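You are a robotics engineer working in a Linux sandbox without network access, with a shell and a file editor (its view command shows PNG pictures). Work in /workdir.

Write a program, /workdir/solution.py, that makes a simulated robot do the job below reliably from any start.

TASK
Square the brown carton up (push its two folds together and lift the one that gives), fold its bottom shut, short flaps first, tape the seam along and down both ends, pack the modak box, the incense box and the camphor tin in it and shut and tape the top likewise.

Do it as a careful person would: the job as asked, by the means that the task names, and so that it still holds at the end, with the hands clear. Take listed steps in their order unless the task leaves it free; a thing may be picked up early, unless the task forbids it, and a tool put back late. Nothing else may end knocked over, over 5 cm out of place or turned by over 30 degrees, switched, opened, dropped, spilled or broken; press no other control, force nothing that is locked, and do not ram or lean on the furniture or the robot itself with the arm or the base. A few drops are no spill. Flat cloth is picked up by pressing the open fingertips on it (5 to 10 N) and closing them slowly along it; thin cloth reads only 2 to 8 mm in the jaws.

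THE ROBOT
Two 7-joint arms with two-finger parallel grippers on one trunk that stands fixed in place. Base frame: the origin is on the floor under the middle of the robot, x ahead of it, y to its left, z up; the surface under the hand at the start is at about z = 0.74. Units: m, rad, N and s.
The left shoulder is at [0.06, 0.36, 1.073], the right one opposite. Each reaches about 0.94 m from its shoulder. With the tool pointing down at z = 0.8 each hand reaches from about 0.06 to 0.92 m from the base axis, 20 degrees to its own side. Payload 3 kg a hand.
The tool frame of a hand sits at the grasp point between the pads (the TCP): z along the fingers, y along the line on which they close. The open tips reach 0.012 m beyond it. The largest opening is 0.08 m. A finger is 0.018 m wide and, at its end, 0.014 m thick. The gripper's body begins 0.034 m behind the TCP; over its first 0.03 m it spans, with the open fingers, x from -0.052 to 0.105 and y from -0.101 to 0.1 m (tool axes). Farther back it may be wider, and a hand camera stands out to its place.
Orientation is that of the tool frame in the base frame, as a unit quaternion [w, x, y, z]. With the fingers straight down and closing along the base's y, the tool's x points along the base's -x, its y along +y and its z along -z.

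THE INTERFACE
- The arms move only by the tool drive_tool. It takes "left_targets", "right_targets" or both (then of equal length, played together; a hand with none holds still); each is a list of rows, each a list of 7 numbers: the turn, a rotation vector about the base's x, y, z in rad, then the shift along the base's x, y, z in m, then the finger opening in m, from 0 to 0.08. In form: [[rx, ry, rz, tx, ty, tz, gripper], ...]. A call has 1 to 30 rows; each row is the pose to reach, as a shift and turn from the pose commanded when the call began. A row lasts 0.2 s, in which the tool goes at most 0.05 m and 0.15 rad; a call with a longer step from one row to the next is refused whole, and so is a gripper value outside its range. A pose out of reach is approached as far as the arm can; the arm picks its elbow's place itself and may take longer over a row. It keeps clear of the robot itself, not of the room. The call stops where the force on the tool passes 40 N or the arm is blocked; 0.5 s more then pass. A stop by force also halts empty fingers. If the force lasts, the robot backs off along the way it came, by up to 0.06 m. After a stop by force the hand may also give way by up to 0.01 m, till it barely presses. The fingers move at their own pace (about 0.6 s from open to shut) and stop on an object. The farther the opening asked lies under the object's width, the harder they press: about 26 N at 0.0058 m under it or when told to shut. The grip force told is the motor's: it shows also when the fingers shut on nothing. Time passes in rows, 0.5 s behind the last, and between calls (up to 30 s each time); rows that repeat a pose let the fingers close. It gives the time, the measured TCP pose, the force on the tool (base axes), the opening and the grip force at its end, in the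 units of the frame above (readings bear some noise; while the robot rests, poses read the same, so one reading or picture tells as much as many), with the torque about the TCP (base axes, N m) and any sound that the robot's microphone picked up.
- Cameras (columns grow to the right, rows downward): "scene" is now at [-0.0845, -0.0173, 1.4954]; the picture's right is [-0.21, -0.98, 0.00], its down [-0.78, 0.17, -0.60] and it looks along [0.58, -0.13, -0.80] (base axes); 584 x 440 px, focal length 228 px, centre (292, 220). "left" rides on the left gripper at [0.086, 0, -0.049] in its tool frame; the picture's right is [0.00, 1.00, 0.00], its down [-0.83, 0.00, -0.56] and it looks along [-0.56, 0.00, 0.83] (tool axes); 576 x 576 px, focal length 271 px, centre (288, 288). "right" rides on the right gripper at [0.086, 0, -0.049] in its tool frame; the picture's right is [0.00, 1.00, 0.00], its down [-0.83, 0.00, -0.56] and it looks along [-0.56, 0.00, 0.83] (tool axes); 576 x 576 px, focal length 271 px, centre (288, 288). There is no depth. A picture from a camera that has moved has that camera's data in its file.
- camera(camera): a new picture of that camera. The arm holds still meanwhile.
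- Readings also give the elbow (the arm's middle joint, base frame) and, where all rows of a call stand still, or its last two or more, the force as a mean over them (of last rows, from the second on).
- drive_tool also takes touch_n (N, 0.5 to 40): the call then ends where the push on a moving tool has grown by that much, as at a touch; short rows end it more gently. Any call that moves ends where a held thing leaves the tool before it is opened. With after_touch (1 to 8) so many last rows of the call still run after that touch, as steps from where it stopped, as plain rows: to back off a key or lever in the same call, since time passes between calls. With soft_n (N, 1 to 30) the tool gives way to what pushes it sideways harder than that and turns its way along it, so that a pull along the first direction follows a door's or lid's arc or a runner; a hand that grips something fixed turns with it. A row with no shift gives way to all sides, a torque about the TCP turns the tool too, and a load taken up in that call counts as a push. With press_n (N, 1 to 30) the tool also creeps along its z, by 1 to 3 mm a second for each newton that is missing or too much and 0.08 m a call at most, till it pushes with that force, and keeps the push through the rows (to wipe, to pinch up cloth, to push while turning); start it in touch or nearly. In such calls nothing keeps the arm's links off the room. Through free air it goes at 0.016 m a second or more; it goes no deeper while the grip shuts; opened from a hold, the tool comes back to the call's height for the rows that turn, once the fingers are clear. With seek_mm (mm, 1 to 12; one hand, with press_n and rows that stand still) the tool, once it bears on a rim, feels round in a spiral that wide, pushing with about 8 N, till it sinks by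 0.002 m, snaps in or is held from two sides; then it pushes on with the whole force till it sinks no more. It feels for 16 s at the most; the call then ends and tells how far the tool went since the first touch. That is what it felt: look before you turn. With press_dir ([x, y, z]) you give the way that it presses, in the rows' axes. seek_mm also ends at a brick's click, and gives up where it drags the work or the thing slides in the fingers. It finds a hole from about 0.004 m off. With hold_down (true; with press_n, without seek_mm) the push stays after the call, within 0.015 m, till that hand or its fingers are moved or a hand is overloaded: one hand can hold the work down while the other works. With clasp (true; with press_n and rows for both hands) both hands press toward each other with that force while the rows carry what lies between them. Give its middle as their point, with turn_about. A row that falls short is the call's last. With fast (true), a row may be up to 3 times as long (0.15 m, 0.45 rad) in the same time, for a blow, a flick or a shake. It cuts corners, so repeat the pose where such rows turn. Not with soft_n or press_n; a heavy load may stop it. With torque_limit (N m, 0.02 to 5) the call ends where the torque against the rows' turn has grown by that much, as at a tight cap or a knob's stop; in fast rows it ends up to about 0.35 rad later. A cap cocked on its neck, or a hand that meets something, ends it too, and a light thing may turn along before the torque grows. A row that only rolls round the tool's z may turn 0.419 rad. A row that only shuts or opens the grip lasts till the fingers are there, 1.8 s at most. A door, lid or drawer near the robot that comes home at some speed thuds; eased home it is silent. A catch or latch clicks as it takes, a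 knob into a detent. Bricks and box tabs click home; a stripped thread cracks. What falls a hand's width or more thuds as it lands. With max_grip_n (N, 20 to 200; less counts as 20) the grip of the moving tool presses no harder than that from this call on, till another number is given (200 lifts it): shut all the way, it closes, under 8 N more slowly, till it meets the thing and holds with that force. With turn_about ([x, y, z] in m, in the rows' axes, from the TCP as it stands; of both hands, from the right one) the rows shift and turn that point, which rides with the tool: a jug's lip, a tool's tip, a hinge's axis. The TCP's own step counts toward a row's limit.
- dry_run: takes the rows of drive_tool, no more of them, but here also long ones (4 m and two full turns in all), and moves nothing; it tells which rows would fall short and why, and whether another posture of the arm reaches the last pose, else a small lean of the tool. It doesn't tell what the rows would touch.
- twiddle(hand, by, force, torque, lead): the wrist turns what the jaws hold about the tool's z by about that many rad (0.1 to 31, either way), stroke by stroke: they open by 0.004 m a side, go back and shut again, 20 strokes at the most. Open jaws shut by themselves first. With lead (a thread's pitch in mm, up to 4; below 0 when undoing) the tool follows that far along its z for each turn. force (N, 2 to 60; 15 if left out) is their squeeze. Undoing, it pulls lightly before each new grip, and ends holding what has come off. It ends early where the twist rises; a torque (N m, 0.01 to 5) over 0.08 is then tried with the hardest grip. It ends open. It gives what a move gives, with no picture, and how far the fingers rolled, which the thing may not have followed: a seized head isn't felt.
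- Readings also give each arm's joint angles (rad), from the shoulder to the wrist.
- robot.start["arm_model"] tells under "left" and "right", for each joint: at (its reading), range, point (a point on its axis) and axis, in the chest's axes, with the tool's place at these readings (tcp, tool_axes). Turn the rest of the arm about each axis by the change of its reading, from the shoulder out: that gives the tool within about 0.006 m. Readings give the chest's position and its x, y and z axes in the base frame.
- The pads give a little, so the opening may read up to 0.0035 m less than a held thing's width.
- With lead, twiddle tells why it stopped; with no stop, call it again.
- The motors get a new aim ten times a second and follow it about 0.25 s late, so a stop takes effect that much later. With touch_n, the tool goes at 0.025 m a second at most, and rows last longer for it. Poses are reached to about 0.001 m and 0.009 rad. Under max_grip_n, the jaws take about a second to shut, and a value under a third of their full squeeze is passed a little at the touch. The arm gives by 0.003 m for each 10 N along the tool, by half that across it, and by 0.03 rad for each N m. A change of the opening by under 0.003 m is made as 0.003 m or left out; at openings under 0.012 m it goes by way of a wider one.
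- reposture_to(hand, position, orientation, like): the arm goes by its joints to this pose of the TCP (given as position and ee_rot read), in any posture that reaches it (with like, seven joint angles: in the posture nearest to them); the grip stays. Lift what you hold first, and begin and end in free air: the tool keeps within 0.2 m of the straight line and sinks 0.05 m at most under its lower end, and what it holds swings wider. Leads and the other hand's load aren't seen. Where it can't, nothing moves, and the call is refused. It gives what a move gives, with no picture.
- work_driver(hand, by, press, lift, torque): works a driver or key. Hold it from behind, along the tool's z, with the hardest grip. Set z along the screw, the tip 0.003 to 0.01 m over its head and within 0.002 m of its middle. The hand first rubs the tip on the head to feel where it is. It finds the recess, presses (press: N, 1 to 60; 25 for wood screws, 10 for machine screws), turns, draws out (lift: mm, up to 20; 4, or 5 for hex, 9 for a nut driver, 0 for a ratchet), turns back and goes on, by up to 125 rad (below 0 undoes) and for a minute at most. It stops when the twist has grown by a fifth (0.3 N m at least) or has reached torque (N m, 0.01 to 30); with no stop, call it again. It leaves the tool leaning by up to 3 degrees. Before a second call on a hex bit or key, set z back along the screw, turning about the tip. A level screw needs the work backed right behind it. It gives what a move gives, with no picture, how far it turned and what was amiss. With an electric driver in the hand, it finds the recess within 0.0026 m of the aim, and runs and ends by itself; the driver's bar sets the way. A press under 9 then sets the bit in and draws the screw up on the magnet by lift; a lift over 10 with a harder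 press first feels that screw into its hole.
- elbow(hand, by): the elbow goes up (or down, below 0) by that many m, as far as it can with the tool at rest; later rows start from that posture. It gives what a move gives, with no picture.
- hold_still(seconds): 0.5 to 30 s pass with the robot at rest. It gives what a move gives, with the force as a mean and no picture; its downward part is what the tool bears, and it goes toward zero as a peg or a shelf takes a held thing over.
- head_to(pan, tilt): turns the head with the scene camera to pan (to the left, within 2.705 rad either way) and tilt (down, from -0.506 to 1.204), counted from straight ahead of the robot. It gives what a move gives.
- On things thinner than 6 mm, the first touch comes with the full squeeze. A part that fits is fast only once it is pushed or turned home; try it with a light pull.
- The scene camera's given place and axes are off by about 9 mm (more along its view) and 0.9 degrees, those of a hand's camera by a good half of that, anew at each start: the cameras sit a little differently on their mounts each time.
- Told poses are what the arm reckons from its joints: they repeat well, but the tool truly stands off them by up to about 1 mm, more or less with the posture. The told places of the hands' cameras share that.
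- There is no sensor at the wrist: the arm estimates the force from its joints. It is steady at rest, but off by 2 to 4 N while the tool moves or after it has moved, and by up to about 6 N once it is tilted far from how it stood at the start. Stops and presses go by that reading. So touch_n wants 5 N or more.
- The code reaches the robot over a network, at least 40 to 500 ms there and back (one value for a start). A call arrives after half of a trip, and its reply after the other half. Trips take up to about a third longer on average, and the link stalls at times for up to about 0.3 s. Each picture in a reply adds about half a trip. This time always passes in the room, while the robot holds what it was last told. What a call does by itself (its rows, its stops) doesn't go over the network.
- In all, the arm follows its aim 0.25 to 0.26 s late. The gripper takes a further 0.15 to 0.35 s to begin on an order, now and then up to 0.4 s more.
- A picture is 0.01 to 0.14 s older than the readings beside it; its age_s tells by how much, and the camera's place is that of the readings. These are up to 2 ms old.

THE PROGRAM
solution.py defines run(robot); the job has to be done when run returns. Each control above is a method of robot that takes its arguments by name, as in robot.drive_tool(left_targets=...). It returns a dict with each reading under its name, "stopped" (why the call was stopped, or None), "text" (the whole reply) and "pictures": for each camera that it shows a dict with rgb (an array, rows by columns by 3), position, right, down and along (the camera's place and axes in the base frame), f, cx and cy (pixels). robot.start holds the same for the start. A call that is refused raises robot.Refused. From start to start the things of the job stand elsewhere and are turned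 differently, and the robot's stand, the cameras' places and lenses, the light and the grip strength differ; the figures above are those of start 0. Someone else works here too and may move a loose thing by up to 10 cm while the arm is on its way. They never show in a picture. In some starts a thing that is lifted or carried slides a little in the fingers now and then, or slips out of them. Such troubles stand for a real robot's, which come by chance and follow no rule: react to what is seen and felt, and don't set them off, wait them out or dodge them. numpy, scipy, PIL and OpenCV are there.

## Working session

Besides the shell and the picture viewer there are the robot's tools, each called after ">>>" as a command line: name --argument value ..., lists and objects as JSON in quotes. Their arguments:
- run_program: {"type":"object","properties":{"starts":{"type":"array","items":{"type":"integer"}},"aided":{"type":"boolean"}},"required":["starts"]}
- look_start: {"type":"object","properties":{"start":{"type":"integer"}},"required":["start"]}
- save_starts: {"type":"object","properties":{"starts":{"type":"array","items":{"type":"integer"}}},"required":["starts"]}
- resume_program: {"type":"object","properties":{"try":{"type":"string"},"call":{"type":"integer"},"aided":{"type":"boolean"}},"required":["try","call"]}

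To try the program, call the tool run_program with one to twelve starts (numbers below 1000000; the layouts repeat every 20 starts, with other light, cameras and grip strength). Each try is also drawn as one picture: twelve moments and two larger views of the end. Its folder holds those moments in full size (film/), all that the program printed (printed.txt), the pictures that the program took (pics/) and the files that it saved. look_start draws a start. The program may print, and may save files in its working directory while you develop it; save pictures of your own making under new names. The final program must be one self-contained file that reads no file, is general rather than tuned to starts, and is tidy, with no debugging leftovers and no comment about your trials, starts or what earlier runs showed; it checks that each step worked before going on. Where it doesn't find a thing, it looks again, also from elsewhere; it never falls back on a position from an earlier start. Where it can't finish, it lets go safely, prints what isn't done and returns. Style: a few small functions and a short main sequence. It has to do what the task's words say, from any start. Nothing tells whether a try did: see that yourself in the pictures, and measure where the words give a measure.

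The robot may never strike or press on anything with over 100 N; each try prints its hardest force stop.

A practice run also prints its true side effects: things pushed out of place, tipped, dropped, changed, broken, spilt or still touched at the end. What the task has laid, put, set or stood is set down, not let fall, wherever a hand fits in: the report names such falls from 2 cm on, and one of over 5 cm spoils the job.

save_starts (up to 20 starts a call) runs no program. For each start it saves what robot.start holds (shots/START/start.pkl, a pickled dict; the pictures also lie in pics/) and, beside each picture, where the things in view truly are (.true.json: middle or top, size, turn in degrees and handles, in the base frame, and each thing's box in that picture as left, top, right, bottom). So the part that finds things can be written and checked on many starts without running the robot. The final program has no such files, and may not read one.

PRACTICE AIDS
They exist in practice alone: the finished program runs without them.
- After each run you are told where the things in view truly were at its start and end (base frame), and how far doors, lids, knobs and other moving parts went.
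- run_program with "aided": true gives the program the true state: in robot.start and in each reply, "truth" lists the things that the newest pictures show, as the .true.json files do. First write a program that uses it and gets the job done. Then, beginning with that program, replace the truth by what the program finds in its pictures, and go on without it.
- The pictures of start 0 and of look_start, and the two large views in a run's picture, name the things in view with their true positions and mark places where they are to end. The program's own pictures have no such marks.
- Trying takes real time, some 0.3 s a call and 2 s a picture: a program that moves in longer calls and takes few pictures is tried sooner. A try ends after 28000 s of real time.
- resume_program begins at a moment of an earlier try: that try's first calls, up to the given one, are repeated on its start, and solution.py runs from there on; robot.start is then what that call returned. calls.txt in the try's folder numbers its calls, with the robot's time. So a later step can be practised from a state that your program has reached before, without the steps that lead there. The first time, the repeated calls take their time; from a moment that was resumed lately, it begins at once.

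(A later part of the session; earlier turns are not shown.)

```bash
cd /workdir/dev; cat core.py; cat job.py
```

```text
"""Erect a flat carton, tape its bottom, pack three goods in it and tape its top."""
from contextlib import suppress

import cv2
import numpy as np
from scipy.optimize import least_squares
from scipy.spatial.transform import Rotation

X, Y, Z = np.eye(3)
HANDS = ("left", "right")
TABLE = 0.74
TIP = np.array([0, 0, 0.0107])      # the fingertips' end in the tool frame
OPEN, SHUT = 0.08, 0.0
CLEAR = 0.29                        # fingertips this far over the table pass over everything

# The carton: half lengths of its walls, and heights over the table.
LONG, SHORT, SKIN, FLAP = 0.1015, 0.072, 0.0018, 0.07
FLAT_TOP, UPTURNED_TOP, UPRIGHT_TOP = 0.013, 0.167, 0.098
TAPING_YAW = -33                    # the heading at which the right arm can run the whole seam


class Trouble(Exception):
    """A step did not work out."""


class OutOfReach(Trouble):
    """An arm got only near a pose."""


def vec(*values):
    return np.array(values, float)


def sin(degrees):
    return np.sin(np.radians(degrees))


def cos(degrees):
    return np.cos(np.radians(degrees))


def rot(axis, degrees):
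    return Rotation.from_rotvec(axis * np.radians(degrees)).as_matrix()


def rotvec(matrix):
    return Rotation.from_matrix(matrix).as_rotvec()


def down(yaw):
    """Fingers straight down; at yaw 0 they close along y and the camera is toward -x."""
    return rot(Z, yaw) @ np.diag([-1.0, 1.0, -1.0])


class Place:
    """A frame with an upright z: a thing's middle, its heading and a reference height."""

    def __init__(self, x, y, yaw=0.0, z=TABLE):
        self.x, self.y, self.yaw, self.z = x, y, yaw, z
        self.origin, self.axes = vec(x, y, z), rot(Z, yaw)

    def raised(self, height):
        return Place(self.x, self.y, self.yaw, self.z + height)

    def turned(self, degrees):
        return Place(self.x, self.y, self.yaw + degrees, self.z)

    def toward(self, other, share):
        mix = (1 - share) * vec(self.x, self.y, self.yaw) + share * vec(other.x, other.y, other.yaw)
        return Place(*mix, self.z)

    def gap(self, other):
        return np.hypot(self.x - other.x, self.y - other.y)

    def point(self, x, y, h):
        return self.origin + self.axes @ vec(x, y, h)

    def tool(self, x, y, h, turn, grip=None):
        """The hand's pose with its grasp point there."""
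        return self.point(x, y, h), self.axes @ turn, grip

    def tip(self, x, y, h, turn, grip=None):
        """The hand's pose with its fingertips there."""
        return self.point(x, y, h) - self.axes @ turn @ TIP, self.axes @ turn, grip


REST = {"left": (vec(0.42, 0.20, 1.08), down(-60), [0.5, -0.48, -0.07, 2.53, -0.03, 1.09, -0.6]),
        "right": (vec(0.42, -0.52, 1.08), down(60), [-0.1, -0.5, -0.25, 2.52, -0.15, 1.1, -1.3])}


class Rig:
    """The robot, moved by absolute poses."""

    def __init__(self, robot):
        self.robot, self.now = robot, robot.start
        self.aim = {hand: [*self.pose(hand), min(OPEN, max(SHUT, self.width(hand)))] for hand in HANDS}

    def pose(self, hand):
        w, x, y, z = self.now[hand + "_ee_rot"]
        return vec(*self.now[hand + "_position"]), Rotation.from_quat([x, y, z, w]).as_matrix()

    def force(self, hand):
        return vec(*self.now[hand + "_contact_force"])

    def torque(self, hand):
        return vec(*self.now[hand + "_ft_torque"])

    def width(self, hand):
        return self.now[hand + "_gripper_width"]

    def holds(self, hand):
        """Whether the fingers press on something thicker than card."""
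        return self.now[hand + "_grasp_force"] > 5 and self.width(hand) > 0.015

    def rows(self, paths, step, about):
        """Cut the hands' waypoints into rows that are played together."""
        rows, last = {hand: [] for hand in paths}, {hand: self.aim[hand] for hand in paths}
        for i in range(max(map(len, paths.values()))):
            goal = {hand: [old if new is None else new for old, new in zip(last[hand], path[min(i, len(path) - 1)])]
                    for hand, path in paths.items()}
            turn = {hand: rotvec(goal[hand][1] @ last[hand][1].T) for hand in paths}
            count = max(max(np.linalg.norm(goal[hand][0] - last[hand][0]) / step,
                            np.linalg.norm(turn[hand]) / 0.12, 1) for hand in paths)
            for share in np.linspace(0, 1, int(np.ceil(count)) + 1)[1:]:
                for hand in paths:
                    (p0, r0, _), (p1, r1, grip) = last[hand], goal[hand]
                    r = Rotation.from_rotvec(share * turn[hand]).as_matrix() @ r0
                    rows[hand].append([(1 - share) * (p0 + r0 @ about) + share * (p1 + r1 @ about) - r @ about, r, grip])
            last = goal
        return rows

    def move(self, step=0.04, about=TIP, **paths):
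        """Take the named hands through (position, orientation, opening) waypoints; None keeps a value.

        The point `about` of the tool goes in straight lines.
        """
        rows = self.rows({hand: path if isinstance(path, list) else [path] for hand, path in paths.items()}, step, about)
        for first in range(0, len(next(iter(rows.values()))), 30):
            batch = {hand: rows[hand][first:first + 30] for hand in rows}
            order = {hand + "_targets": [[*rotvec(r @ self.aim[hand][1].T).tolist(), *(p - self.aim[hand][0]).tolist(), float(grip)]
                                         for p, r, grip in batch[hand]] for hand in rows}
            self.now = self.robot.drive_tool(**order)
            self.aim.update({hand: batch[hand][-1] for hand in rows})
            self.check()

    def check(self):
        """Raise if the last move fell short."""
        if self.now["stopped"] or "out of reach" in self.now["text"]:
            self.aim = {hand: [*self.pose(hand), self.aim[hand][2]] for hand in HANDS}
            raise Trouble(self.now["stopped"]) if self.now["stopped"] else OutOfReach("a pose is out of reach")

    def grip(self, **openings):
        self.move(**{hand: (None, None, opening) for hand, opening in openings.items()})

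    def lift(self, step=0.04, **shifts):
        self.move(step, **{hand: (self.aim[hand][0] + shift, None, None) for hand, shift in shifts.items()})

    def rest(self, *hands):
        """Rise, then go to the waiting places in the arms' usual postures."""
        hands = hands or HANDS
        with suppress(OutOfReach):
            self.lift(**{hand: Z * max(0, TABLE + CLEAR + 0.02 - self.aim[hand][0][2]) for hand in hands})
        for hand in hands:
            self.reposture(hand, *REST[hand])

    def reposture(self, hand, position, turn, joints):
        """Go to a pose through free air and arrive with about those joint angles."""
        x, y, z, w = Rotation.from_matrix(turn).as_quat().tolist()
        try:
            self.now = self.robot.reposture_to(hand=hand, position=position.tolist(), orientation=[w, x, y, z], like=joints)
            self.aim[hand][:2] = position, turn
            self.check()
        except self.robot.Refused:
            self.move(**{hand: (position, turn, None)})

    def bear(self, **newtons):
        """Trim the named hands' heights until they press down with about those forces."""
        for _ in range(8):
            excess = {hand: self.force(hand)[2] - push for hand, push in newtons.items()}
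            if max(map(abs, excess.values())) < 3:
                return
            self.lift(**{hand: Z * np.clip(e * 0.0003, -0.004, 0.004) for hand, e in excess.items()})
        raise Trouble("the hand finds nothing to press on")


def slide(rig, start, goal, top):
    """Press both hands on the carton's top and slide it over the table."""
    def both(share, h, span=0.085):
        place = start.toward(goal, share).turned(-min(start.yaw, goal.yaw))
        return {"left": place.tip(0, span, h, rot(X, -10) @ down(-90), SHUT),
                "right": place.tip(0, -span, h, rot(X, 10) @ down(90), SHUT)}

    rig.move(**both(0, max(0.2, top + 0.1), 0.11))
    rig.move(**both(0, top + 0.05))
    rig.move(0.008, **both(0, top + 0.006))
    rig.move(0.002, **both(0, top + 0.001))
    rig.bear(left=10, right=10)
    sunk = {hand: rig.aim[hand][0] - both(0, top)[hand][0] for hand in HANDS}
    way = [both(share, top) for share in np.linspace(0, 1, 7)[1:]]
    rig.move(0.008, **{hand: [(w[hand][0] + sunk[hand], w[hand][1], None) for w in way] for hand in HANDS})
    rig.move(0.015, **both(1, top + 0.06))


def square_up(rig, flat):
    """Push the two folds together and lift the right one until the walls stand square."""
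    def poses(angle, squeeze):
        wall = vec(0, -cos(angle), sin(angle))
        heel = vec(0, 0.03 + 0.14 * cos(angle), 0.004)
        fold = heel - 0.2 * Y + 0.14 * wall
        right = fold + vec(0, squeeze - 0.009 - 0.0035 * sin(angle), 0.005 - 0.012 * np.clip((angle - 30) / 50, 0, 1))
        lean = rot(X, -np.clip(0.7 * (angle - 35), 0, 40)) @ down(-90)
        left = (heel + wall * 0.032 * np.clip((angle - 35) / 55, 0, 1) / sin(angle)
                + vec(0, sin(angle), cos(angle)) * 0.0035 * min(1, angle / 35)
                - vec(0, squeeze, 0.002) - lean @ vec(-0.009, 0, 0.012))
        return flat.tool(*left, lean, 0.05), flat.tool(*right, down(90), 0.05)

    def play(path, step=0.006):
        left, right = zip(*(poses(*point) for point in path))
        rig.move(step, left=list(left), right=list(right))

    for h, step in ((CLEAR, 0.04), (0.07, 0.04), (0.014, 0.015)):
        rig.move(step, left=flat.tool(0, 0.191, h, down(-90), 0.05), right=flat.tool(0, -0.191, h, down(90), 0.05))
    squeeze = 0.005
    for _ in range(4):
        play([(2, squeeze)])
        push = (rig.force("left") - rig.force("right")) @ flat.axes[:, 1] / 2
        if push > 23:
            break
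        squeeze += min(0.005, (27 - push) * 0.0004)
    else:
        raise Trouble("the carton's folds do not bear on the fingers")
    play([(angle, squeeze * np.clip(1.5 - angle / 20, 0.09, 1)) for angle in (3, 4, 5, 6, 8, *range(10, 87, 4))])
    play([(angle, 0) for angle in range(80, 39, -8)] + [(38, -0.012)])
    rig.lift(left=0.2 * Z + 0.02 * Y, right=0.15 * Z)


def stand_upturned(rig, lying, spot):
    """Take the opened carton by its upper bottom flap and stand it on the spot, bottom up."""
    edge = vec(-0.049, 0.153 - 0.141 * cos(lying.angle), 0.011 + 0.141 * sin(lying.angle))

    def turn(pitch):
        return rot(Y, pitch - 90) @ rot(X, -np.clip((-0.13 - spot.y) * 170, 0, 26)) @ down(-90)

    def at_flap(back, h):
        return lying.tool(*(edge + h * Z - rot(Y, 30) @ X * 0.058 - turn(30)[:, 2] * back), turn(30), OPEN)

    rig.rest("right")
    rig.move(left=[lying.tool(-0.1, 0.13, 0.3, turn(60), OPEN), at_flap(0.06, 0.044), at_flap(0.05, -0.006)])
    rig.move(0.015, left=at_flap(0, -0.006))
    rig.move(left=[(None, None, 0.04), (*at_flap(0, 0)[:2], 0.02), (None, None, SHUT)])
    rig.grip(left=SHUT)
    check_card(rig, "left")
    rig.move(0.02, left=[at_flap(0, 0.04)[:2] + (None,), lying.tool(-0.06, 0.053, 0.23, turn(55)), spot.tool(0.05, 0.022, 0.28, turn(90))])
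    rig.move(0.008, left=spot.tool(0.05, 0.022, 0.229, turn(90)))
    rig.grip(left=0.04)
    rig.move(0.02, left=(rig.aim["left"][0] - 0.06 * turn(90)[:, 2], None, None))


def check_card(rig, *hands):
    for hand in hands:
        if not 0.0015 < rig.width(hand) < 0.009:
            raise Trouble(f"the {hand} hand has no flap between its fingers")


def set_square(rig, box):
    """Shear the standing carton well past square by two of its flaps, so that it springs back to square."""
    def pinch(side, angle, h=0.228, grip=None):
        turn = rot(X, -30 * side) @ down(-90 * side)
        return box.tool(side * SHORT * sin(angle), side * (0.081 - SHORT * cos(angle)), h, turn, grip)

    def play(step, angles, *how):
        rig.move(step, left=[pinch(1, a, *how) for a in angles], right=[pinch(-1, a, *how) for a in angles])

    beyond = 142 if box.angle < 75 else 142 + (90 - box.angle) if box.angle < 90 else 44
    play(0.04, [box.angle], 0.28, 0.05)
    play(0.01, [box.angle])
    rig.grip(left=SHUT, right=SHUT)
    check_card(rig, *HANDS)
    play(0.006, np.linspace(box.angle, beyond, 13)[1:], 0.232)
    play(0.006, np.linspace(beyond, 90 + (beyond - 90) / 13, 7)[1:], 0.232)
    rig.grip(left=0.04, right=0.04)
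    rig.lift(left=vec(0, 0.03, 0.08), right=vec(0, -0.03, 0.08))


def fold_short_flaps(rig, top):
    """Fold both short flaps in at once, so that the pushes cancel."""
    def pose(side, reach, h):
        return top.tool(-0.02, side * reach, h - 0.004, rot(X, -42 * side) @ down(0), SHUT)

    def play(step, *points):
        rig.move(step, left=[pose(1, *point) for point in points], right=[pose(-1, *point) for point in points])

    angles = np.linspace(0, 102, 8)
    play(0.04, (0.14, 0.14), (0.128, 0.05))
    play(0.01, *((0.1 - r * sin(a) + 0.014 * cos(a), r * cos(a) + 0.014 * sin(a))
                 for a, r in zip(angles, np.interp(angles, (30, 120), (0.045, 0.03)))))
    play(0.015, (0.12, 0.07))
    play(0.04, (0.16, 0.15))


def fold_long_flaps(rig, top, standing):
    """The right hand holds down what is folded already; the left folds the near long flap, then the far one."""
    pushing, between = rot(X, -80) @ down(90), rot(X, -45) @ down(0)

    def hold(x, y, h, lean):
        return top.tip(x, y, h, rot(Y, -lean) @ down(180), OPEN)

    def pinch(angle, out=0.0, grip=None):
        return top.tool(-SHORT + 0.05 * sin(angle), 0.088 + out, 0.05 * cos(angle), rot(Y, angle) @ rot(X, -85) @ down(90), grip)

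    def push(angle, r):
        return top.tip(SHORT - r * sin(angle) + 0.018 * cos(angle), 0.075, r * cos(angle) + 0.01 * sin(angle), pushing)

    rig.move(left=[top.tip(-0.04, 0.2, 0.16, between, 0.05), pinch(standing, 0.05)],
             right=[top.tip(0.03, -0.08, 0.14, down(90), OPEN), hold(0.03, 0, 0.11, 5)])
    rig.move(0.015, left=pinch(standing), right=hold(0.03, 0, -0.009, 5))
    rig.grip(left=SHUT)
    check_card(rig, "left")
    rig.move(0.01, left=[pinch(a) for a in np.linspace(standing, 35, 8)])
    rig.move(0.01, left=[pinch(45), pinch(55), pinch(62)], right=hold(0.035, 0, -0.001, 5))
    rig.move(0.015, right=[hold(0.035, -0.02, 0.055, 5), hold(-0.025, -0.025, 0.055, 15), hold(-0.025, -0.025, 0.03, 15)])
    rig.grip(left=0.014)
    rig.move(0.01, left=pinch(62, 0.04))
    rig.move(0.006, right=hold(-0.03, -0.025, 0.004, 15))
    rig.bear(right=18)
    rig.move(left=[pinch(20, 0.06, SHUT), top.tip(0.11, 0.15, 0.03, pushing)])
    rig.move(0.01, left=[push(a, r) for a, r in ((-60, 0.045), (-30, 0.05), (0, 0.055), (15, 0.052), (30, 0.048),
                                                   (45, 0.044), (60, 0.04), (75, 0.037), (96, 0.035))])
    rig.move(0.015, left=[push(60, 0.04), push(30, 0.055), top.tip(0.07, 0.14, 0.07, pushing)])
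    rig.move(0.015, right=[hold(-0.04, -0.025, 0.03, 15), hold(-0.055, -0.025, 0.08, 5)])
    rig.move(left=top.tip(0, 0.2, 0.15, between), right=top.tip(0, -0.1, 0.15, down(90)))


GUN_GRIP = rot(Y, -23) @ down(0)            # the hand in the gun's frame, whose x runs along the handle
< truncated lines 335-337 >
...the seam


def take_gun(rig, gun):
    rig.move(right=[gun.tool(0.03, 0, 0.24, down(0), 0.06), gun.tool(0, 0, 0.08, rot(Y, -8) @ down(0))])
    rig.move(0.015, right=gun.tool(0, 0, 0.029, GUN_GRIP))
    rig.grip(right=SHUT)
    rig.move(0.02, right=[gun.tool(0.01, 0, 0.045, GUN_GRIP), gun.tool(0.07, 0, 0.12, GUN_GRIP), gun.tool(0.07, 0, 0.3, down(0))])
    if not rig.holds("right"):
        raise Trouble("the tape gun is not in the hand")


def lay_gun(rig, gun):
    rig.move(right=[gun.tool(0.07, 0, 0.33, down(0)), gun.tool(0.07, 0, 0.12, GUN_GRIP), gun.tool(0.01, 0, 0.045, GUN_GRIP)])
    rig.move(0.006, right=gun.tool(0, 0, 0.03, GUN_GRIP))
    rig.grip(right=0.06)
    rig.move(right=[gun.tool(0, 0, 0.08, rot(Y, -8) @ down(0)), gun.tool(0.03, 0, 0.24, down(0))])


class Stroke:
    """The gun's roller over a carton's seam: s along it from the middle to the right, h over the top."""

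    def __init__(self, rig, top):
        self.rig, self.top, self.offset = rig, top, np.zeros(3)

    def pose(self, s, h, tilt):
        """The hand's pose for the roller there; tilt leans the handle forward."""
        axes = rot(X, tilt) @ np.column_stack([-Z, Y, X])
        return self.top.tool(*(vec(0, -s, h) + self.offset - axes @ ROLLER), axes @ GUN_GRIP)

    def roll(self, step, *points):
        self.rig.move(step, GUN_GRIP.T @ ROLLER, right=[self.pose(*point) for point in points])

    def load(self, inward):
        """The torque across the seam and the push against the inward way."""
        return vec(self.rig.torque("right") @ self.top.axes[:, 0], -self.rig.force("right") @ self.top.axes @ inward)

    def press(self, point, inward, twist):
        """From free air, shift the stroke inward until the card twists the hand by so much, bears it or pries its jaws.

        Gives the way by which the gun then yields in the jaws.
        """
        free, snug = self.load(inward), self.rig.width("right")
        self.offset -= 0.002 * inward
        for _ in range(12):
            self.roll(0.003, point)
            lack, pried = 1 - max((self.load(inward) - free) / (twist, 12)), self.rig.width("right") - snug
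            if abs(lack) < 0.17 or pried > 0.001:
                return 10 * pried
            self.offset += inward * np.clip(lack * 0.005, -0.003, 0.003)
        raise Trouble("the roller does not find the carton")


def tape_seam(rig, top):
    """Roll tape up the left end, along the seam and down the right end, and cut it there.

    The tilts keep the roller's push and the gun's weight from prying the jaws open.
    """
    stroke = Stroke(rig, top)
    astride, aside = rot(Z, -45) @ rot(Y, -30) @ down(0), rot(Y, -35) @ down(0)
    rig.reposture("right", *ARMED)
    stroke.roll(0.03, (0.05, 0.12, 0), (-0.05, 0.14, -10))
    rig.reposture("right", *rig.aim["right"][:2], STROKING)
    rig.move(left=top.tip(-0.14, 0.08, 0.17, astride, OPEN))
    stroke.roll(0.03, (-0.14, 0.08, -15), (-0.145, -0.043, -15))
    rig.move(left=[top.tip(-0.05, -0.055, 0.12, astride), top.tip(0, -0.055, 0.06, astride)])
    rig.move(0.01, left=top.tip(0, -0.055, 0.001, astride))
    rig.bear(left=22)
    stroke.roll(0.005, (-0.125, -0.043, 5))
    yielded = stroke.press((-0.106, -0.043, 5), -Y, 0.9)
    stroke.roll(0.005, (-0.104, -0.03, 5), (-0.102, 0.002, 5))
    stroke.offset += yielded * Y
    stroke.roll(0.003, (-0.108, 0.027, 0), (-0.088, 0.027, -15), (-0.088, 0.02, -15))
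    stroke.press((-0.088, 0.0105, -15), -Z, -0.5)
    stroke.roll(0.005, (-0.075, 0.0105, -15))
    rig.move(0.005, left=top.tip(0, -0.055, 0.03, astride))
    rig.move(0.01, left=[top.tip(-0.055, -0.02, 0.03, aside), top.tip(-0.055, -0.02, 0.004, aside)])
    rig.bear(left=20)
    stroke.roll(0.008, (-0.05, 0.011, 10), (-0.01, 0.009, 46))
    stroke.roll(0.008, (0.1, 0.009, 46))
    stroke.roll(0.005, (0.115, 0.012, 46), (0.14, 0.022, 50), (0.14, -0.005, 80), (0.125, -0.005, 80))
    yielded = stroke.press((0.114, -0.005, 80), Y, -0.5)
    stroke.offset += yielded * Z
    stroke.roll(0.005, (0.1125, -0.04, 80))
    stroke.roll(0.005, (0.116, -0.034, 46))
    stroke.roll(0.005, (0.118, -0.032, 32))
    stroke.roll(0.005, (0.128, -0.028, 30), (0.16, -0.02, 25))
    stroke.roll(0.03, (0.18, 0.1, 10))
    rig.lift(0.02, left=0.06 * Z)
    rig.rest("left")


def turn_over(rig, box):
    """Clamp the carton by its ends, lift it, roll it half a turn and set it down."""
    def pose(side, roll, slope, h, gap, grip):
        turn = rot(Y, -roll) @ rot(X, -side * (90 - slope)) @ down(90 * side)
        return box.tip(0, side * (LONG + SKIN + gap + 0.0105 * abs(sin(slope))), h, turn, grip)

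    def play(step, *stages):
        """Each stage: the roll, the left and right hands' slopes and heights, and their gap to the walls."""
        rig.move(step, left=[pose(1, 0, ls, lh, gap, SHUT) for _, ls, lh, _, _, gap in stages],
                 right=[pose(-1, roll, rs, rh, gap, 0.06) for roll, _, _, rs, rh, gap in stages])

    rig.move(left=box.tip(0, 0.22, CLEAR, rot(X, -25) @ down(10)), right=box.tip(0, -0.2, CLEAR, rot(X, 25) @ down(-10)))
    play(0.04, (0, 45, 0.24, 45, 0.24, 0.07), (0, 25, 0.102, 12, 0.098, 0.018))
    gap = -0.004
    for _ in range(4):
        play(0.005, (0, 25, 0.102, 12, 0.098, gap))
        push = (rig.force("left") - rig.force("right")) @ box.axes[:, 1] / 2
        if push > 9:
            break
        gap -= (12 - push) * 0.0004
    else:
        raise Trouble("the carton's ends do not bear on the fingers")
    play(0.015, (0, 25, 0.184, 12, 0.18, gap), (0, 25, 0.175, 0, 0.18, gap))
    play(0.015, *((roll, 25, 0.175, 0, 0.18, gap) for roll in np.linspace(7.5, 180, 24)))
    play(0.015, (180, 13, 0.175, 0, 0.18, gap), (180, 13, 0.175, -53, 0.18, gap))
    play(0.012, (180, 13, 0.085, -53, 0.09, gap))
    play(0.004, (180, 13, 0.069, -53, 0.074, gap))
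    play(0.015, (180, 13, 0.069, -53, 0.074, 0.003), (180, 20, 0.1, -50, 0.1, 0.015))
    play(0.03, (180, 45, 0.24, -50, 0.24, 0.07))


def spread_long_flaps(rig, top):
    """Bend both long flaps outward at once, to let the hand into the carton."""
    def pose(side, reach, h, aside=0.042):
        return top.tip(-side * reach, side * aside, h, rot(X, -20 * side) @ down(-90 * side), SHUT)

    def arc(side):
        return [pose(side, SHORT + r * sin(a) - 0.014 * cos(a), r * cos(a) + 0.003 * sin(a))
                for a, r in ((-8, 0.055), (0, 0.055), (15, 0.055), (30, 0.052), (45, 0.048), (60, 0.044), (75, 0.04), (98, 0.04))]

    rig.move(left=[pose(1, 0.05, 0.17, 0.1), pose(1, 0.05, 0.1)], right=[pose(-1, 0.05, 0.17, 0.1), pose(-1, 0.05, 0.1)])
    rig.move(0.01, left=arc(1), right=arc(-1))
    rig.move(0.02, left=pose(1, 0.1, 0.08), right=pose(-1, 0.1, 0.08))
    rig.move(left=pose(1, 0.06, 0.17, 0.1), right=pose(-1, 0.06, 0.17, 0.1))


# Per thing: how deep it is gripped, and where along the carton it goes.
GOODS = {"modak box": (0.009, -0.043), "incense box": (0.02, -0.043), "camphor tin": (0.008, 0.043)}


def pack(rig, name, thing, box):
    """Take a thing by its top and lower it into the carton until the hand rests on the long flaps."""
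    (_, width, height), (depth, along) = SIZES[name], GOODS[name]
    rig.move(left=thing.tip(0, 0, 0.06, down(0), width + 0.014))
    rig.grip(left=width + 0.014)
    rig.move(0.012, left=thing.tip(0, 0, height - depth, down(0)))
    rig.grip(left=SHUT)
    rig.move(left=thing.tip(0, 0, 0.25, down(0)))
    if abs(rig.width("left") - width) > 0.005:
        raise Trouble(f"the {name} is not in the hand")
    turn = down(-90 if along < 0 else -250)
    rig.move(left=[box.tip(0, along / 2, 0.25, down(-90 if along < 0 else -170)), box.tip(0, along, 0.25, turn), box.tip(0, along, 0.12, turn)])
    rig.move(0.008, left=box.tip(0, along, 0.049, turn))
    rig.grip(left=width + 0.008)
    rig.move(0.02, left=box.tip(0, along, 0.25, turn))


def lay_out(places):
    """Where the carton is opened, stands and is taped, and where the gun waits: clear of all things and on the table."""
    corners = {name: np.concatenate(placed(KINDS[name][0], place.x, place.y, place.yaw)) for name, place in places.items()}
    near, far = min(points[:, 0].min() for points in corners.values()), corners["flat carton"][:, 0].max()
    left, right = min(corners[name][:, 1].min() for name in GOODS), corners["tape gun"][:, 1].max() + 0.022
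    x, y = max(near + 0.1, np.clip(far - 0.12, 0.44, 0.46)), min(-0.12, max(left - 0.21, (left + right) / 2 - 0.02))
    gun = places["tape gun"]
    return (Place(max(x, 0.46), y), Place(x, y),
            Place(max(near + 0.05, np.clip(far - 0.2, 0.38, 0.42)), np.clip(y, -0.2, -0.17), TAPING_YAW),
            Place(gun.x, gun.y - np.clip(right - y + 0.26, 0, 0.04), gun.yaw))


def closing(top, standing):
    """The carton's states from open to taped: the height of its top, its shear and its upper flaps' folds."""
    return [(top, 0, standing, standing, 0, 0), (top, 0, standing, standing, 53, 53), (top, 0, 50, standing, 88, 88),
            (top, 0, 50, 50, 88, 88), (top, 0, 90, 90, 90, 90)]


BOTTOM, TOP = closing(UPTURNED_TOP, 0), closing(UPRIGHT_TOP, -49)
ERECTING = [(FLAT_TOP, 2), (FLAT_TOP, 38), (UPTURNED_TOP, -52, 0, 0, 0, 0), BOTTOM[0]]
TURNING = [BOTTOM[4], (UPRIGHT_TOP, 0, 0, 0, 0, 0), TOP[0]]


class Job:
    """Each step judges the carton as last seen: it gives True when nothing is left to do, else it does the next thing."""

    def __init__(self, robot):
        self.rig = Rig(robot)
        self.eyes = Eyes(self.rig)
        self.box = self.expected = self.taken = self.taken_from = self.gun_home = None

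    def complete(self, step, states, *arguments):
        """Act and look in turn until the step is done; after a mishap, go on from what is seen."""
        mishaps = 0
        for turn in range(12):
            try:
                if turn:
                    self.let_go()
                if turn and states:
                    self.box = self.expected = self.eyes.carton(self.expected, states)
                if step(*arguments):
                    return
            except (Trouble, self.rig.robot.Refused) as trouble:
                print(f"Mishap: {trouble}")
                mishaps += 1
                if mishaps > 4:
                    break
        raise Trouble("it does not come right")

    def let_go(self):
        """Put back what the hands carry, open them and get them clear."""
        rig = self.rig
        if rig.holds("right"):
            with suppress(OutOfReach):
                rig.lift(0.01, left=0.1 * Z, right=0.1 * Z)
            rig.rest("left")
            lay_gun(rig, self.gun_spot)
        if rig.holds("left"):
            place, h = self.taken_from, SIZES[self.taken][2] - GOODS[self.taken][0]
            rig.lift(0.02, left=Z * max(0, TABLE + 0.26 - rig.aim["left"][0][2]))
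            rig.move(left=[place.tip(0, 0, 0.25, down(-100)), place.tip(0, 0, 0.25, down(0)), place.tip(0, 0, 0.07, down(0))])
            rig.move(0.008, left=place.tip(0, 0, h + 0.002, down(0)))
        rig.grip(**{hand: min(OPEN, rig.width(hand) + 0.014) for hand in HANDS})
        rig.rest()

    def survey(self):
        self.rig.rest()
        self.eyes.calibrate()
        places = {name: self.eyes.find(name) for name in KINDS}
        self.flat_spot, self.spot, self.taping_spot, self.gun_spot = lay_out(places)
        self.box = self.expected = self.eyes.carton(places["flat carton"], ERECTING[:1])
        return True

    def slide_to(self, goal):
        self.expected = goal
        slide(self.rig, self.box, goal, self.box.top)

    def fetch_gun(self):
        gun = self.eyes.close_in("right", "tape gun", 0.03, 0.12)
        self.gun_home = self.gun_home or gun
        take_gun(self.rig, gun)

    def erect(self):
        box = self.box
        if box.top != FLAT_TOP:
            if abs(box.angle - 90) < 4:
                return True
            set_square(self.rig, box)
        elif box.angle > 25:
            self.expected = self.spot
            stand_upturned(self.rig, box, self.spot)
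        elif box.at(self.flat_spot):
            self.expected = Place(box.x, box.y - 0.035, box.yaw)
            square_up(self.rig, box)
        else:
            self.slide_to(self.flat_spot)

    def fold(self):
        box = self.box
        near, far, left, right = box.folds
        if min(near, far) > 30:
            return True
        if max(near, far) < 25 and min(left, right) < 30:
            fold_short_flaps(self.rig, box.raised(box.top))
        else:
            fold_long_flaps(self.rig, box.raised(box.top), near)

    def tape(self):
        box = self.box
        if box.seam_taped() and box.ends_taped():
            return True
        if box.at(self.taping_spot):
            self.fetch_gun()
            tape_seam(self.rig, box.raised(box.top))
            lay_gun(self.rig, self.gun_home if box.top == UPRIGHT_TOP else self.gun_spot)
        else:
            self.slide_to(self.taping_spot)

    def set_upright(self):
        box = self.box
        if box.top == UPRIGHT_TOP:
            if max(box.folds[:2]) < -30:
                return True
            spread_long_flaps(self.rig, box.raised(box.top))
        elif box.at(self.spot):
            turn_over(self.rig, box)
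        else:
            self.slide_to(self.spot)

    def put_in(self, name):
        if self.taken == name and self.box.content(name) > 0.12 * SIZES[name][0] * SIZES[name][1]:
            return True
        self.taken, self.taken_from = name, self.eyes.close_in("left", name, 0, 0.08)
        pack(self.rig, name, self.taken_from, self.box)

    def tidy(self):
        self.rig.rest()
        gun = self.eyes.find("tape gun")
        if gun.gap(self.gun_home) < 0.025 and abs(gun.yaw - self.gun_home.yaw) < 15:
            return True
        self.fetch_gun()
        lay_gun(self.rig, self.gun_home)


def run(robot):
    job = Job(robot)
    steps = {"find the things": lambda: job.complete(job.survey, None),
             "square up the carton": lambda: job.complete(job.erect, ERECTING),
             "fold the bottom": lambda: job.complete(job.fold, BOTTOM[:4]),
             "tape the bottom": lambda: job.complete(job.tape, BOTTOM[3:]),
             "turn the carton over": lambda: job.complete(job.set_upright, TURNING),
             **{f"pack the {name}": lambda name=name: job.complete(job.put_in, TOP[:1], name) for name in GOODS},
             "fold the top": lambda: job.complete(job.fold, TOP[:4]),
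             "tape the top": lambda: job.complete(job.tape, TOP[3:]),
             "put the tape gun back": lambda: job.complete(job.tidy, None)}
    for done, step in enumerate(steps.values()):
        try:
            step()
        except Trouble as trouble:
            with suppress(Trouble, robot.Refused):
                job.let_go()
            print(f"Stopped: {trouble}. Not done: {', '.join(list(steps)[done:])}.")
            return
    print("The carton is packed and taped.")
```

```bash
cd /workdir/dev; sed -n 146,156p job.py; cat see.py; cat eyes.py
```

```text
    rig.move(left=top.tip(0, 0.2, 0.15, between), right=top.tip(0, -0.1, 0.15, down(90)))


GUN_GRIP = rot(Y, -23) @ down(0)            # the hand in the gun's frame, whose x runs along the handle
ROLLER = vec(0.195, -0.034, 0)              # from the grasp point, in the gun's frame
ARMED = vec(0.46, -0.47, 1.06), down(10), [-0.42, -0.45, 0.15, 2.55, 0.07, 1.02, -0.5]     # where the stroke sets out from
STROKING = [-0.2, 0.15, 0.5, 1.85, 0.65, 2.05, 1.0]                                         # the arm's joints over the seam


def take_gun(rig, gun):
    rig.move(right=[gun.tool(0.03, 0, 0.24, down(0), 0.06), gun.tool(0, 0, 0.08, rot(Y, -8) @ down(0))])
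# Per colour: its range of hues in degrees, and the saturation at which it counts in full.
COLOURS = {"card": (16, 100, 0.3), "red": (-25, 15, 0.45), "yellow": (37, 100, 0.3),
           "green": (105, 180, 0.45), "purple": (250, 330, 0.45), "tape": (18, 50, 0.62)}
CELL = 0.004
WORKSPACE = np.stack(np.meshgrid(np.arange(0.05, 0.95, CELL), np.arange(-0.8, 0.45, CELL)), -1)


def block(xs, ys, hs):
    return np.array([(x, y, h) for x in xs for y in ys for h in hs])


def drum(x, y, radius, hs):
    return np.array([(x + radius * cos(a), y + radius * sin(a), h) for a in range(0, 360, 15) for h in hs])


def lying_shape(angle):
    """The carton on its side with its short walls raised by the angle; flat, it is centred on the origin."""
    heel, slope, parts = vec(0, 0.171, 0.002), rot(X, -angle), []
    for start, axes, length, wall in ((heel, np.eye(3), 0.202, 0.0495), (heel + 0.002 * Z, slope, 0.141, 0.0455),
                                      (heel - 0.202 * Y + 0.001 * Z, slope, 0.141, 0.0455),
                                      (heel - 0.141 * slope @ Y + 0.004 * Z, np.eye(3), 0.202, 0.0495)):
        parts += [start + block((-half, half), (inset - length, -inset), (-SKIN, SKIN)) @ axes.T
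                  for half, inset in ((wall, 0), (0.119, 0.003))]
    return parts


def carton_shape(top, shear, *folds):
    """The standing carton; folds are the inward angles of the near, far, left and right flap on top."""
    parts = [block((-SHORT - SKIN, SHORT + SKIN), (-LONG - 0.001, LONG + 0.001), (top - 0.098, top - 0.002))]
    for inward, fold in zip((X, -X, -Y, Y), folds):
        out, half, inset = (SHORT, LONG - 0.004, 0) if inward[0] else (LONG, SHORT - 0.004, 0.003)
        for h, up, angle in ((top - inset, Z, fold), (top - 0.097 + inset, -Z, 0 if top > 0.15 else 90)):
            axes = [np.cross(Z, inward), inward * sin(angle) + up * cos(angle), inward * cos(angle) - up * sin(angle)]
            parts.append(h * Z - out * inward + block((-half, half), (0, FLAP), (-SKIN, SKIN)) @ axes)
    return [part @ [vec(cos(shear), sin(shear), 0), Y, Z] for part in parts]


def gun_shape():
    """The tape gun's red parts, its handle and its hub, about the point where it is gripped."""
    return [block((-0.099, 0.032), (-0.011, 0.011), (0.03, 0.043)), drum(0.09, 0.027, 0.0375, (0.054, 0.055))]


def goods_shape(length, width, height):
    return [drum(0, 0, length / 2, (0, height)) if length == width else block((-length / 2, length / 2), (-width / 2, width / 2), (0, height))]


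def placed(shape, x, y, yaw, *details):
    place = Place(x, y, yaw)
    return [place.origin + part @ place.axes.T for part in shape(*details)]


def fill(canvas, outlines):
    for pixels in outlines:
        cv2.fillConvexPoly(canvas, cv2.convexHull(np.int32(np.clip(pixels, -4000, 4000) * 16)), 1, shift=4)
    return canvas


def sample(image, pixels):
    pixels = np.float32(pixels).reshape(len(pixels), -1, 2)
    return cv2.remap(image, pixels, None, cv2.INTER_LINEAR, borderValue=np.nan)


class View:
    """A picture, balanced to the grey table, and its camera; `mount` corrects the camera's told pose."""

    def __init__(self, picture, mount):
        self.mount, self.position = mount, vec(*picture["position"])
        self.axes = np.column_stack([picture[axis] for axis in ("right", "down", "along")])
        self.f, self.centre = picture["f"], vec(picture["cx"], picture["cy"])
        rgb = cv2.GaussianBlur(np.float32(picture["rgb"]) + 6, (0, 0), 0.6)
        table = block(np.arange(0.28, 0.66, 0.01), np.arange(-0.7, 0.3, 0.01), [TABLE])
        shades = cv2.remap(rgb, np.float32([self.project(table)]), None, cv2.INTER_NEAREST)[0]
        shades = shades[(shades.min(1) > 0.72 * shades.max(1)) & (shades.max(1) < 255)]
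        cast = np.median(shades / shades.mean(1, keepdims=True), 0) if len(shades) > 20 else np.ones(3)
        self.hue, self.saturation, _ = cv2.split(cv2.cvtColor(np.float32(rgb / cast / 255), cv2.COLOR_RGB2HSV))

    def project(self, points):
        local = ((points - self.position) @ self.axes - self.mount[:3]) @ Rotation.from_rotvec(self.mount[3:]).as_matrix()
        return self.centre + self.f * local[..., :2] / np.maximum(local[..., 2:], 0.01)

    def amount(self, colour):
        """How much each pixel shows of a colour, from 0 to 1, with print on a face closed over."""
        low, high, full = COLOURS[colour]
        amount = np.float32(np.minimum(self.saturation / full, 1) * ((self.hue - low) % 360 < high - low))
        outlines, _ = cv2.findContours(np.uint8(amount > 0.6), cv2.RETR_EXTERNAL, cv2.CHAIN_APPROX_SIMPLE)
        solid = cv2.drawContours(np.zeros_like(amount), outlines if colour in ("yellow", "green", "purple") else [], -1, 1, -1)
        return np.maximum(amount, cv2.erode(solid, None))

    def search(self, shape, colour, details, guess, yaws):
        """The heading and place at which the shape's image best covers the colour and stands out from its surroundings."""
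        height = np.concatenate(shape(*details))[:, 2].mean() + TABLE
        plane = np.dstack([WORKSPACE, np.full(WORKSPACE.shape[:2], height)])
        seen = np.nan_to_num(np.clip(2 * sample(self.amount(colour), self.project(plane)) - 0.7, 0, 1))
        best = (-np.inf, guess.x, guess.y, guess.yaw)
        for yaw in yaws:
            parts = [part - self.position for part in placed(shape, guess.x, guess.y, yaw, *details)]
            flat = [(self.position + part * (height - self.position[2]) / part[:, 2:])[:, :2] for part in parts]
            body = fill(np.zeros((161, 161), np.float32), [(part - (guess.x, guess.y)) / CELL + 80 for part in flat])
            rim = cv2.dilate(body, np.ones((9, 9))) - body
            score = cv2.filter2D(seen, -1, body / body.sum() - 0.7 * rim / rim.sum(), borderType=cv2.BORDER_CONSTANT)
            best = max(best, (score.max(), *WORKSPACE.reshape(-1, 2)[score.argmax()], yaw))
        return Place(*best[1:])

    def outline(self, parts):
        """Points on the outline of the parts' image, as weights of their corners, and the outward normals there."""
        pixels = [self.project(part) for part in parts]
        corners, weights, normals, first = np.concatenate(pixels), [], [], 0
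        unit = np.eye(len(corners))
        for part in pixels:
            hull = cv2.convexHull(np.float32(part), returnPoints=False)[:, 0] + first
            for i, j in zip(hull, np.roll(hull, -1)):
                dx, dy = corners[j] - corners[i]
                count = int(min(np.hypot(dx, dy) / 5 + 0.8, 100))
                weights += [unit[i] + (unit[j] - unit[i]) * (k + 0.5) / count for k in range(count)]
                normals += [vec(dy, -dx) / max(np.hypot(dx, dy), 1e-6)] * count
            first += len(part)
        weights, normals = np.array(weights), np.array(normals)
        beyond = self.project(weights @ np.concatenate(parts)) + 2 * normals
        bare = sample(fill(np.zeros_like(self.hue), pixels), beyond)[:, 0] < 0.5
        return weights[bare], normals[bare]

    def edges(self, parts, amount, reach):
        """For each outline point, the nearest pixel across the outline at which the colour ends."""
        weights, normals = self.outline(parts)
        points = weights @ np.concatenate(parts)
        if not len(points):
            return weights, normals, normals, np.zeros(0, bool)
        span = int(np.clip(reach * self.f / np.linalg.norm(points.mean(0) - self.position), 3, 40))
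        steps = np.arange(-span - 3, span + 4)
        profile = sample(amount, self.project(points)[:, None] + steps[:, None] * normals[:, None])
        drop = np.nan_to_num(profile[:, :-4] + profile[:, 1:-3] - profile[:, 3:-1] - profile[:, 4:]) / 2
        at = (drop * (1 - 0.5 * np.abs(steps[2:-2]) / span))[:, 1:-1].argmax(1) + 1
        before, peak, after = (drop[np.arange(len(at)), at + k] for k in (-1, 0, 1))
        offset = steps[at + 2] + np.clip((after - before) / (2 * np.maximum(2 * peak - before - after, 0.01)), -1, 1)
        return weights, normals, self.project(points) + offset[:, None] * normals, peak > 0.25


def fit(views, shape, colour, start, slack, mounts=()):
    """Adjust place, heading and details, and any given mounts, until the shape's outline lies on the colour's edges.

    Gives these values and the share of the outline that then lies on an edge.
    """
    count, amounts = len(start), [view.amount(colour) for view in views]
    values = start = np.concatenate([start, *mounts])

    def misses(values):
        for mount, part in zip(mounts, values[count:].reshape(-1, 6)):
            mount[:] = part
        corners = np.concatenate(placed(shape, *values[:count]))
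        return np.concatenate([((view.project(weights @ corners) - targets) * normals).sum(1)[found]
                               for view, (weights, normals, targets, found) in zip(views, marks)])

    for reach, blur in ((0.03, 5), (0.02, 3), (0.01, 1.5), (0.005, 0.8), (0.004, 0.6)):
        marks = [view.edges(placed(shape, *values[:count]), amount, reach) for view, amount in zip(views, amounts)]
        values = least_squares(lambda v: np.concatenate([misses(v) / blur, 1.5 * (v - start) / slack]), values,
                               x_scale=slack, loss="soft_l1" if blur > 2 else "cauchy", max_nfev=15).x
    return values[:count], (np.abs(misses(values)) < 2.5).sum() / max(20, sum(len(mark[0]) for mark in marks))
CAMERA, SIGHT = vec(0.086, 0, -0.049), vec(-0.41, 0, 0.91)      # a hand's camera and its clear line of sight
SLACK = vec(0.03, 0.03, 15)                                     # how far a place and a heading may be off
SIZES = {"modak box": (0.1, 0.055, 0.04), "incense box": (0.085, 0.045, 0.03), "camphor tin": (0.048, 0.048, 0.035)}

# Per thing: its shape, its colour and the headings that are tried for it.
KINDS = {"flat carton": (lambda: lying_shape(2), "card", range(-45, 46, 9)),
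         "tape gun": (gun_shape, "red", range(-60, 61, 10)),
         "modak box": (lambda: goods_shape(*SIZES["modak box"]), "yellow", range(-170, 0, 20)),
         "incense box": (lambda: goods_shape(*SIZES["incense box"]), "purple", range(-170, 0, 20)),
         "camphor tin": (lambda: goods_shape(*SIZES["camphor tin"]), "green", [-90])}


def gaze(target, yaw, pitch, distance):
    """The hand's pose that has the target in clear view of its camera."""
    turn = rot(Z, yaw) @ rot(Y, pitch) @ down(0)
    return target - turn @ (CAMERA + distance * SIGHT), turn, OPEN


def refine(view, name, guess):
    """A thing's place near the guess, or None."""
    shape, colour, yaws = KINDS[name]
    (x, y, yaw), share = fit([view], shape, colour, vec(guess.x, guess.y, guess.yaw), SLACK)
    return Place(x, y, yaw if len(yaws) > 1 else guess.yaw) if share > 0.45 else None


def pick_out(view, name):
    """A thing's place anywhere in the view, or None."""
    shape, colour, yaws = KINDS[name]
    return refine(view, name, view.search(shape, colour, (), view.search(shape, colour, (), Place(0.45, -0.15), yaws), yaws))


class Carton(Place):
    """The carton as fitted to views, starting from a state: the height of its top and its shape's details."""

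    def __init__(self, views, guess, top, *details):
        shape = lying_shape if top == FLAT_TOP else lambda *details: carton_shape(top, *details)
        guess = guess or views[0].search(shape, "card", details, Place(0.45, -0.15), range(-60, 61, 8))
        values, self.share = fit(views, shape, "card", vec(guess.x, guess.y, guess.yaw, *details),
                                 vec(*SLACK, *[6] * len(details)))
        super().__init__(*values[:3])
        self.views, self.top, self.folds = views, top, values[4:]
        self.angle = values[3] + (0 if top == FLAT_TOP else 90)
        self.merit = self.share + (0 if min(details[1:], default=0) < 90 else 0.2 if self.seam_taped() else -0.2)

    def at(self, place):
        return self.gap(place) < 0.015 and abs(self.yaw - place.yaw) < 4

    def content(self, name):
        """The largest area that shows in a thing's colour through the carton's opening."""
        rim, areas = self.origin + block((-SHORT, SHORT), (-LONG, LONG), [self.top]) @ self.axes.T, []
        for view in self.views[1:]:
            opening = fill(np.zeros_like(view.hue), [view.project(rim)])
            vivid = (view.amount(KINDS[name][1]) > 0.9) & (view.saturation > 0.36)
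            areas.append((vivid * opening).sum() / opening.sum() * 4 * SHORT * LONG)
        return max(areas)

    def tape_at(self, y, h, views):
        """Whether the middle of the carton is there more saturated than the card beside it."""
        points = np.array([self.point(x, y, h) for x in (-0.045, -0.012, 0.012, 0.045)])
        shades = [sample(view.saturation, view.project(points))[:, 0] for view in views]
        return any(min(b - a, c - d) > 0.08 for a, b, c, d in shades)

    def seam_taped(self):
        return sum(self.tape_at(y, self.top, self.views[1:]) for y in np.linspace(-0.085, 0.085, 7)) >= 6

    def ends_taped(self):
        return all(self.tape_at(side * LONG, self.top - depth, [view])
                   for side, view in zip((1, -1), self.views[1:]) for depth in (0.016, 0.032, 0.048))


class Eyes:
    """The three cameras, with the corrections of their mounts."""

    def __init__(self, rig):
        self.rig, self.mounts = rig, {camera: np.zeros(6) for camera in ("scene", *HANDS)}

    def view(self, camera):
        return View(self.rig.robot.camera(camera=camera)["pictures"][camera], self.mounts[camera])

    def views(self):
        """Ever more views of the table: from the head, then from each hand."""
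        yield self.view("scene")
        for hand, y, yaw in (("left", 0.1, -170), ("right", -0.45, 170), ("left", -0.15, -90), ("right", -0.2, 90)):
            self.rig.move(**{hand: gaze(vec(0.45, y, TABLE), yaw, 0, 0.45)})
            view = self.view(hand)
            self.rig.rest(hand)
            yield view

    def find(self, name):
        for view in self.views():
            place = pick_out(view, name)
            if place:
                return place
        raise Trouble(f"the {name} is nowhere to be seen")

    def calibrate(self):
        """Correct the cameras' mounts until views of the flat carton from all sides agree."""
        flat, views = self.find("flat carton"), [self.view("scene")]
        for hand, side in zip(HANDS, (1, -1)):
            for yaw, pitch, distance in ((20, 0, 0.24), (90, 0, 0.48), (170, 15, 0.24)):
                self.rig.move(**{hand: gaze(flat.origin, -side * yaw, pitch, distance)})
                views.append(self.view(hand))
            self.rig.rest(hand)
        for mount in self.mounts.values():
            mount[:] = 0
        slack = np.concatenate([SLACK, *(size * vec(0.009, 0.009, 0.018, 0.016, 0.016, 0.016) for size in (1, 0.55, 0.55))])
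        _, share = fit(views, *KINDS["flat carton"][:2], vec(flat.x, flat.y, flat.yaw), slack, list(self.mounts.values()))
        if share < 0.7:
            raise Trouble("the views of the flat carton do not agree")

    def close_in(self, hand, name, ahead, low):
        """Come down over a thing, looking on the way, until it proves to lie where it was last seen."""
        place = None
        self.rig.rest()
        for _ in range(4):
            place = place or self.find(name)
            self.rig.move(**{hand: place.tip(ahead, 0, 0.24, down(0), OPEN)})
            view = self.view(hand)
            place = refine(view, name, place) or pick_out(view, name)
            if not place:
                self.rig.rest(hand)
                continue
            self.rig.move(**{hand: [place.tip(ahead, 0, h, down(0)) for h in (0.2, low)]})
            seen = refine(self.view(hand), name, place)
            if seen and seen.gap(place) < 0.01:
                return seen
        raise Trouble(f"the {name} is not where it was seen")

    def carton(self, guess, states):
        """Look at the carton from the head and over both its ends, and tell which of the states it is in."""
        for _ in range(4):
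            self.rig.move(left=guess.tool(0, 0.15, 0.4, down(-90), OPEN), right=guess.tool(0, -0.15, 0.4, down(90), OPEN))
            views = [self.view(camera) for camera in self.mounts]
            found = [Carton(views, guess, *state) for state in states]
            if max(carton.share for carton in found) < 0.7:
                found = [max(carton, Carton(views, None, *state), key=lambda carton: carton.merit) for carton, state in zip(found, states)]
            best = found[np.argmax([carton.merit + 0.03 * progress for progress, carton in enumerate(found)])]
            if best.share > 0.6 and best.gap(guess) < 0.04 and abs(best.yaw - guess.yaw) < 12:
                return best
            guess = best
        raise Trouble("the carton does not look as it should")
```

>>> resume_program --try "070_start52" --call 153 --aided true

```text
start 52: the program ran to its end; ended at 398 s after 58 calls; force stops 0; side effects: none; picture: runs/071_start52/film.png
truly, at the start (base frame, m): brown carton middle [0.562, -0.044, 0.742], turned -96.0 degrees; modak box middle [0.482, 0.169, 0.76], turned -89.0 degrees; brown carton inside top [0.52, -0.039, 0.813], turned -96.0 degrees; incense box middle [0.558, 0.148, 0.755], turned -79.0 degrees; camphor tin middle [0.688, 0.173, 0.757], turned -123.0 degrees; brown carton back wall middle [0.548, -0.183, 0.751], turned to 178.0 degrees (shut 90.0, open 0.0); brown carton back bottom flap middle [0.465, -0.174, 0.751], turned to 0.0 degrees (shut 90.0, open 0.0); brown carton front bottom flap middle [0.479, -0.035, 0.742], turned to 0.0 degrees (shut 90.0, open 0.0); brown carton back top flap middle [0.631, -0.191, 0.751], turned to 0.0 degrees (shut 90.0, open 0.0); brown carton left wall middle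 [0.565, -0.014, 0.748], turned to 2.0 degrees (shut 90.0, open 0.0); brown carton left bottom flap middle [0.486, -0.006, 0.748], turned to 0.0 degrees (shut 90.0, open 0.0); brown carton front top flap middle [0.646, -0.052, 0.742], turned to 0.0 degrees (shut 90.0, open 0.0); brown carton left top flap middle [0.645, -0.022, 0.748], turned to 0.0 degrees (shut 90.0, open 0.0); carton leaflet middle [0.858, -0.105, 0.873], turned -100.0 degrees; red tape gun middle [0.556, -0.453, 0.769], turned 19.0 degrees
truly, at the end (base frame, m): brown carton middle [0.409, -0.126, 0.859], turned -126.0 degrees; modak box middle [0.482, 0.169, 0.76], turned -89.0 degrees; brown carton inside top [0.467, -0.168, 0.901], turned -126.0 degrees; incense box middle [0.558, 0.148, 0.755], turned -79.0 degrees; camphor tin middle [0.688, 0.173, 0.757], turned -123.0 degrees; brown carton right bottom flap middle [0.428, -0.225, 0.903], turned to 89.9 degrees (shut 90.0, open 0.0); brown carton left bottom flap middle [0.503, -0.116, 0.903], turned to 89.9 degrees (shut 90.0, open 0.0); brown carton back bottom flap middle [0.493, -0.194, 0.907], turned to 90.1 degrees (shut 90.0, open 0.0); brown carton front bottom flap middle [0.438, -0.147, 0.907], turned to 90.2 degrees (shut 90.0, open 0.0); brown carton right wall middle [0.406, -0.253, 0.859], turned to 87.4 degrees (shut 90.0, open 0.0); brown carton left wall middle [0.525, -0.088, 0.859], turned to 87.4 degrees (shut 90.0, open 0.0); brown carton back wall middle [0.522, -0.215, 0.859], turned to 92.6 degrees (shut 90.0, open 0.0); brown carton right top flap middle [0.406, -0.253, 0.779], turned to 0.6 degrees (shut 90.0, open 0.0); brown carton left top flap middle [0.525, -0.088, 0.779], turned to -0.9 degrees (shut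 90.0, open 0.0); brown carton front top flap middle [0.409, -0.126, 0.775], turned to 0.2 degrees (shut 90.0, open 0.0); carton leaflet middle [0.858, -0.105, 0.873], turned -100.0 degrees
truly, parts that move: brown carton back wall turns from 90 (shut) to 0 (open) degrees: 178 at the start, 45 to 178 on the way, 92.6 at the end; brown carton back bottom flap turns from 90 (shut) to 0 (open) degrees: 0 at the start, -9.5 to 90.3 on the way, 90.1 at the end; brown carton front bottom flap turns from 90 (shut) to 0 (open) degrees: 0 at the start, -0.6 to 90.3 on the way, 90.2 at the end; brown carton back top flap turns from 90 (shut) to 0 (open) degrees: 0 at the start, -3.6 to 1.7 on the way, 0.6 at the end; brown carton left wall turns from 90 (shut) to 0 (open) degrees: 2 at the start, 2 to 135 on the way, 87.4 at the end; brown carton left bottom flap turns from 90 (shut) to 0 (open) degrees: 0 at the start, -8.2 to 107.8 on the way, 89.9 at the end; brown carton front top flap turns from 90 (shut) to 0 (open) degrees: 0 at the start, -0.7 to 8.5 on the way, 0.2 at the end; brown carton left top flap turns from 90 (shut) to 0 (open) degrees: 0 at the start, -1 to 0 on the way, -0.9 at the end
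```

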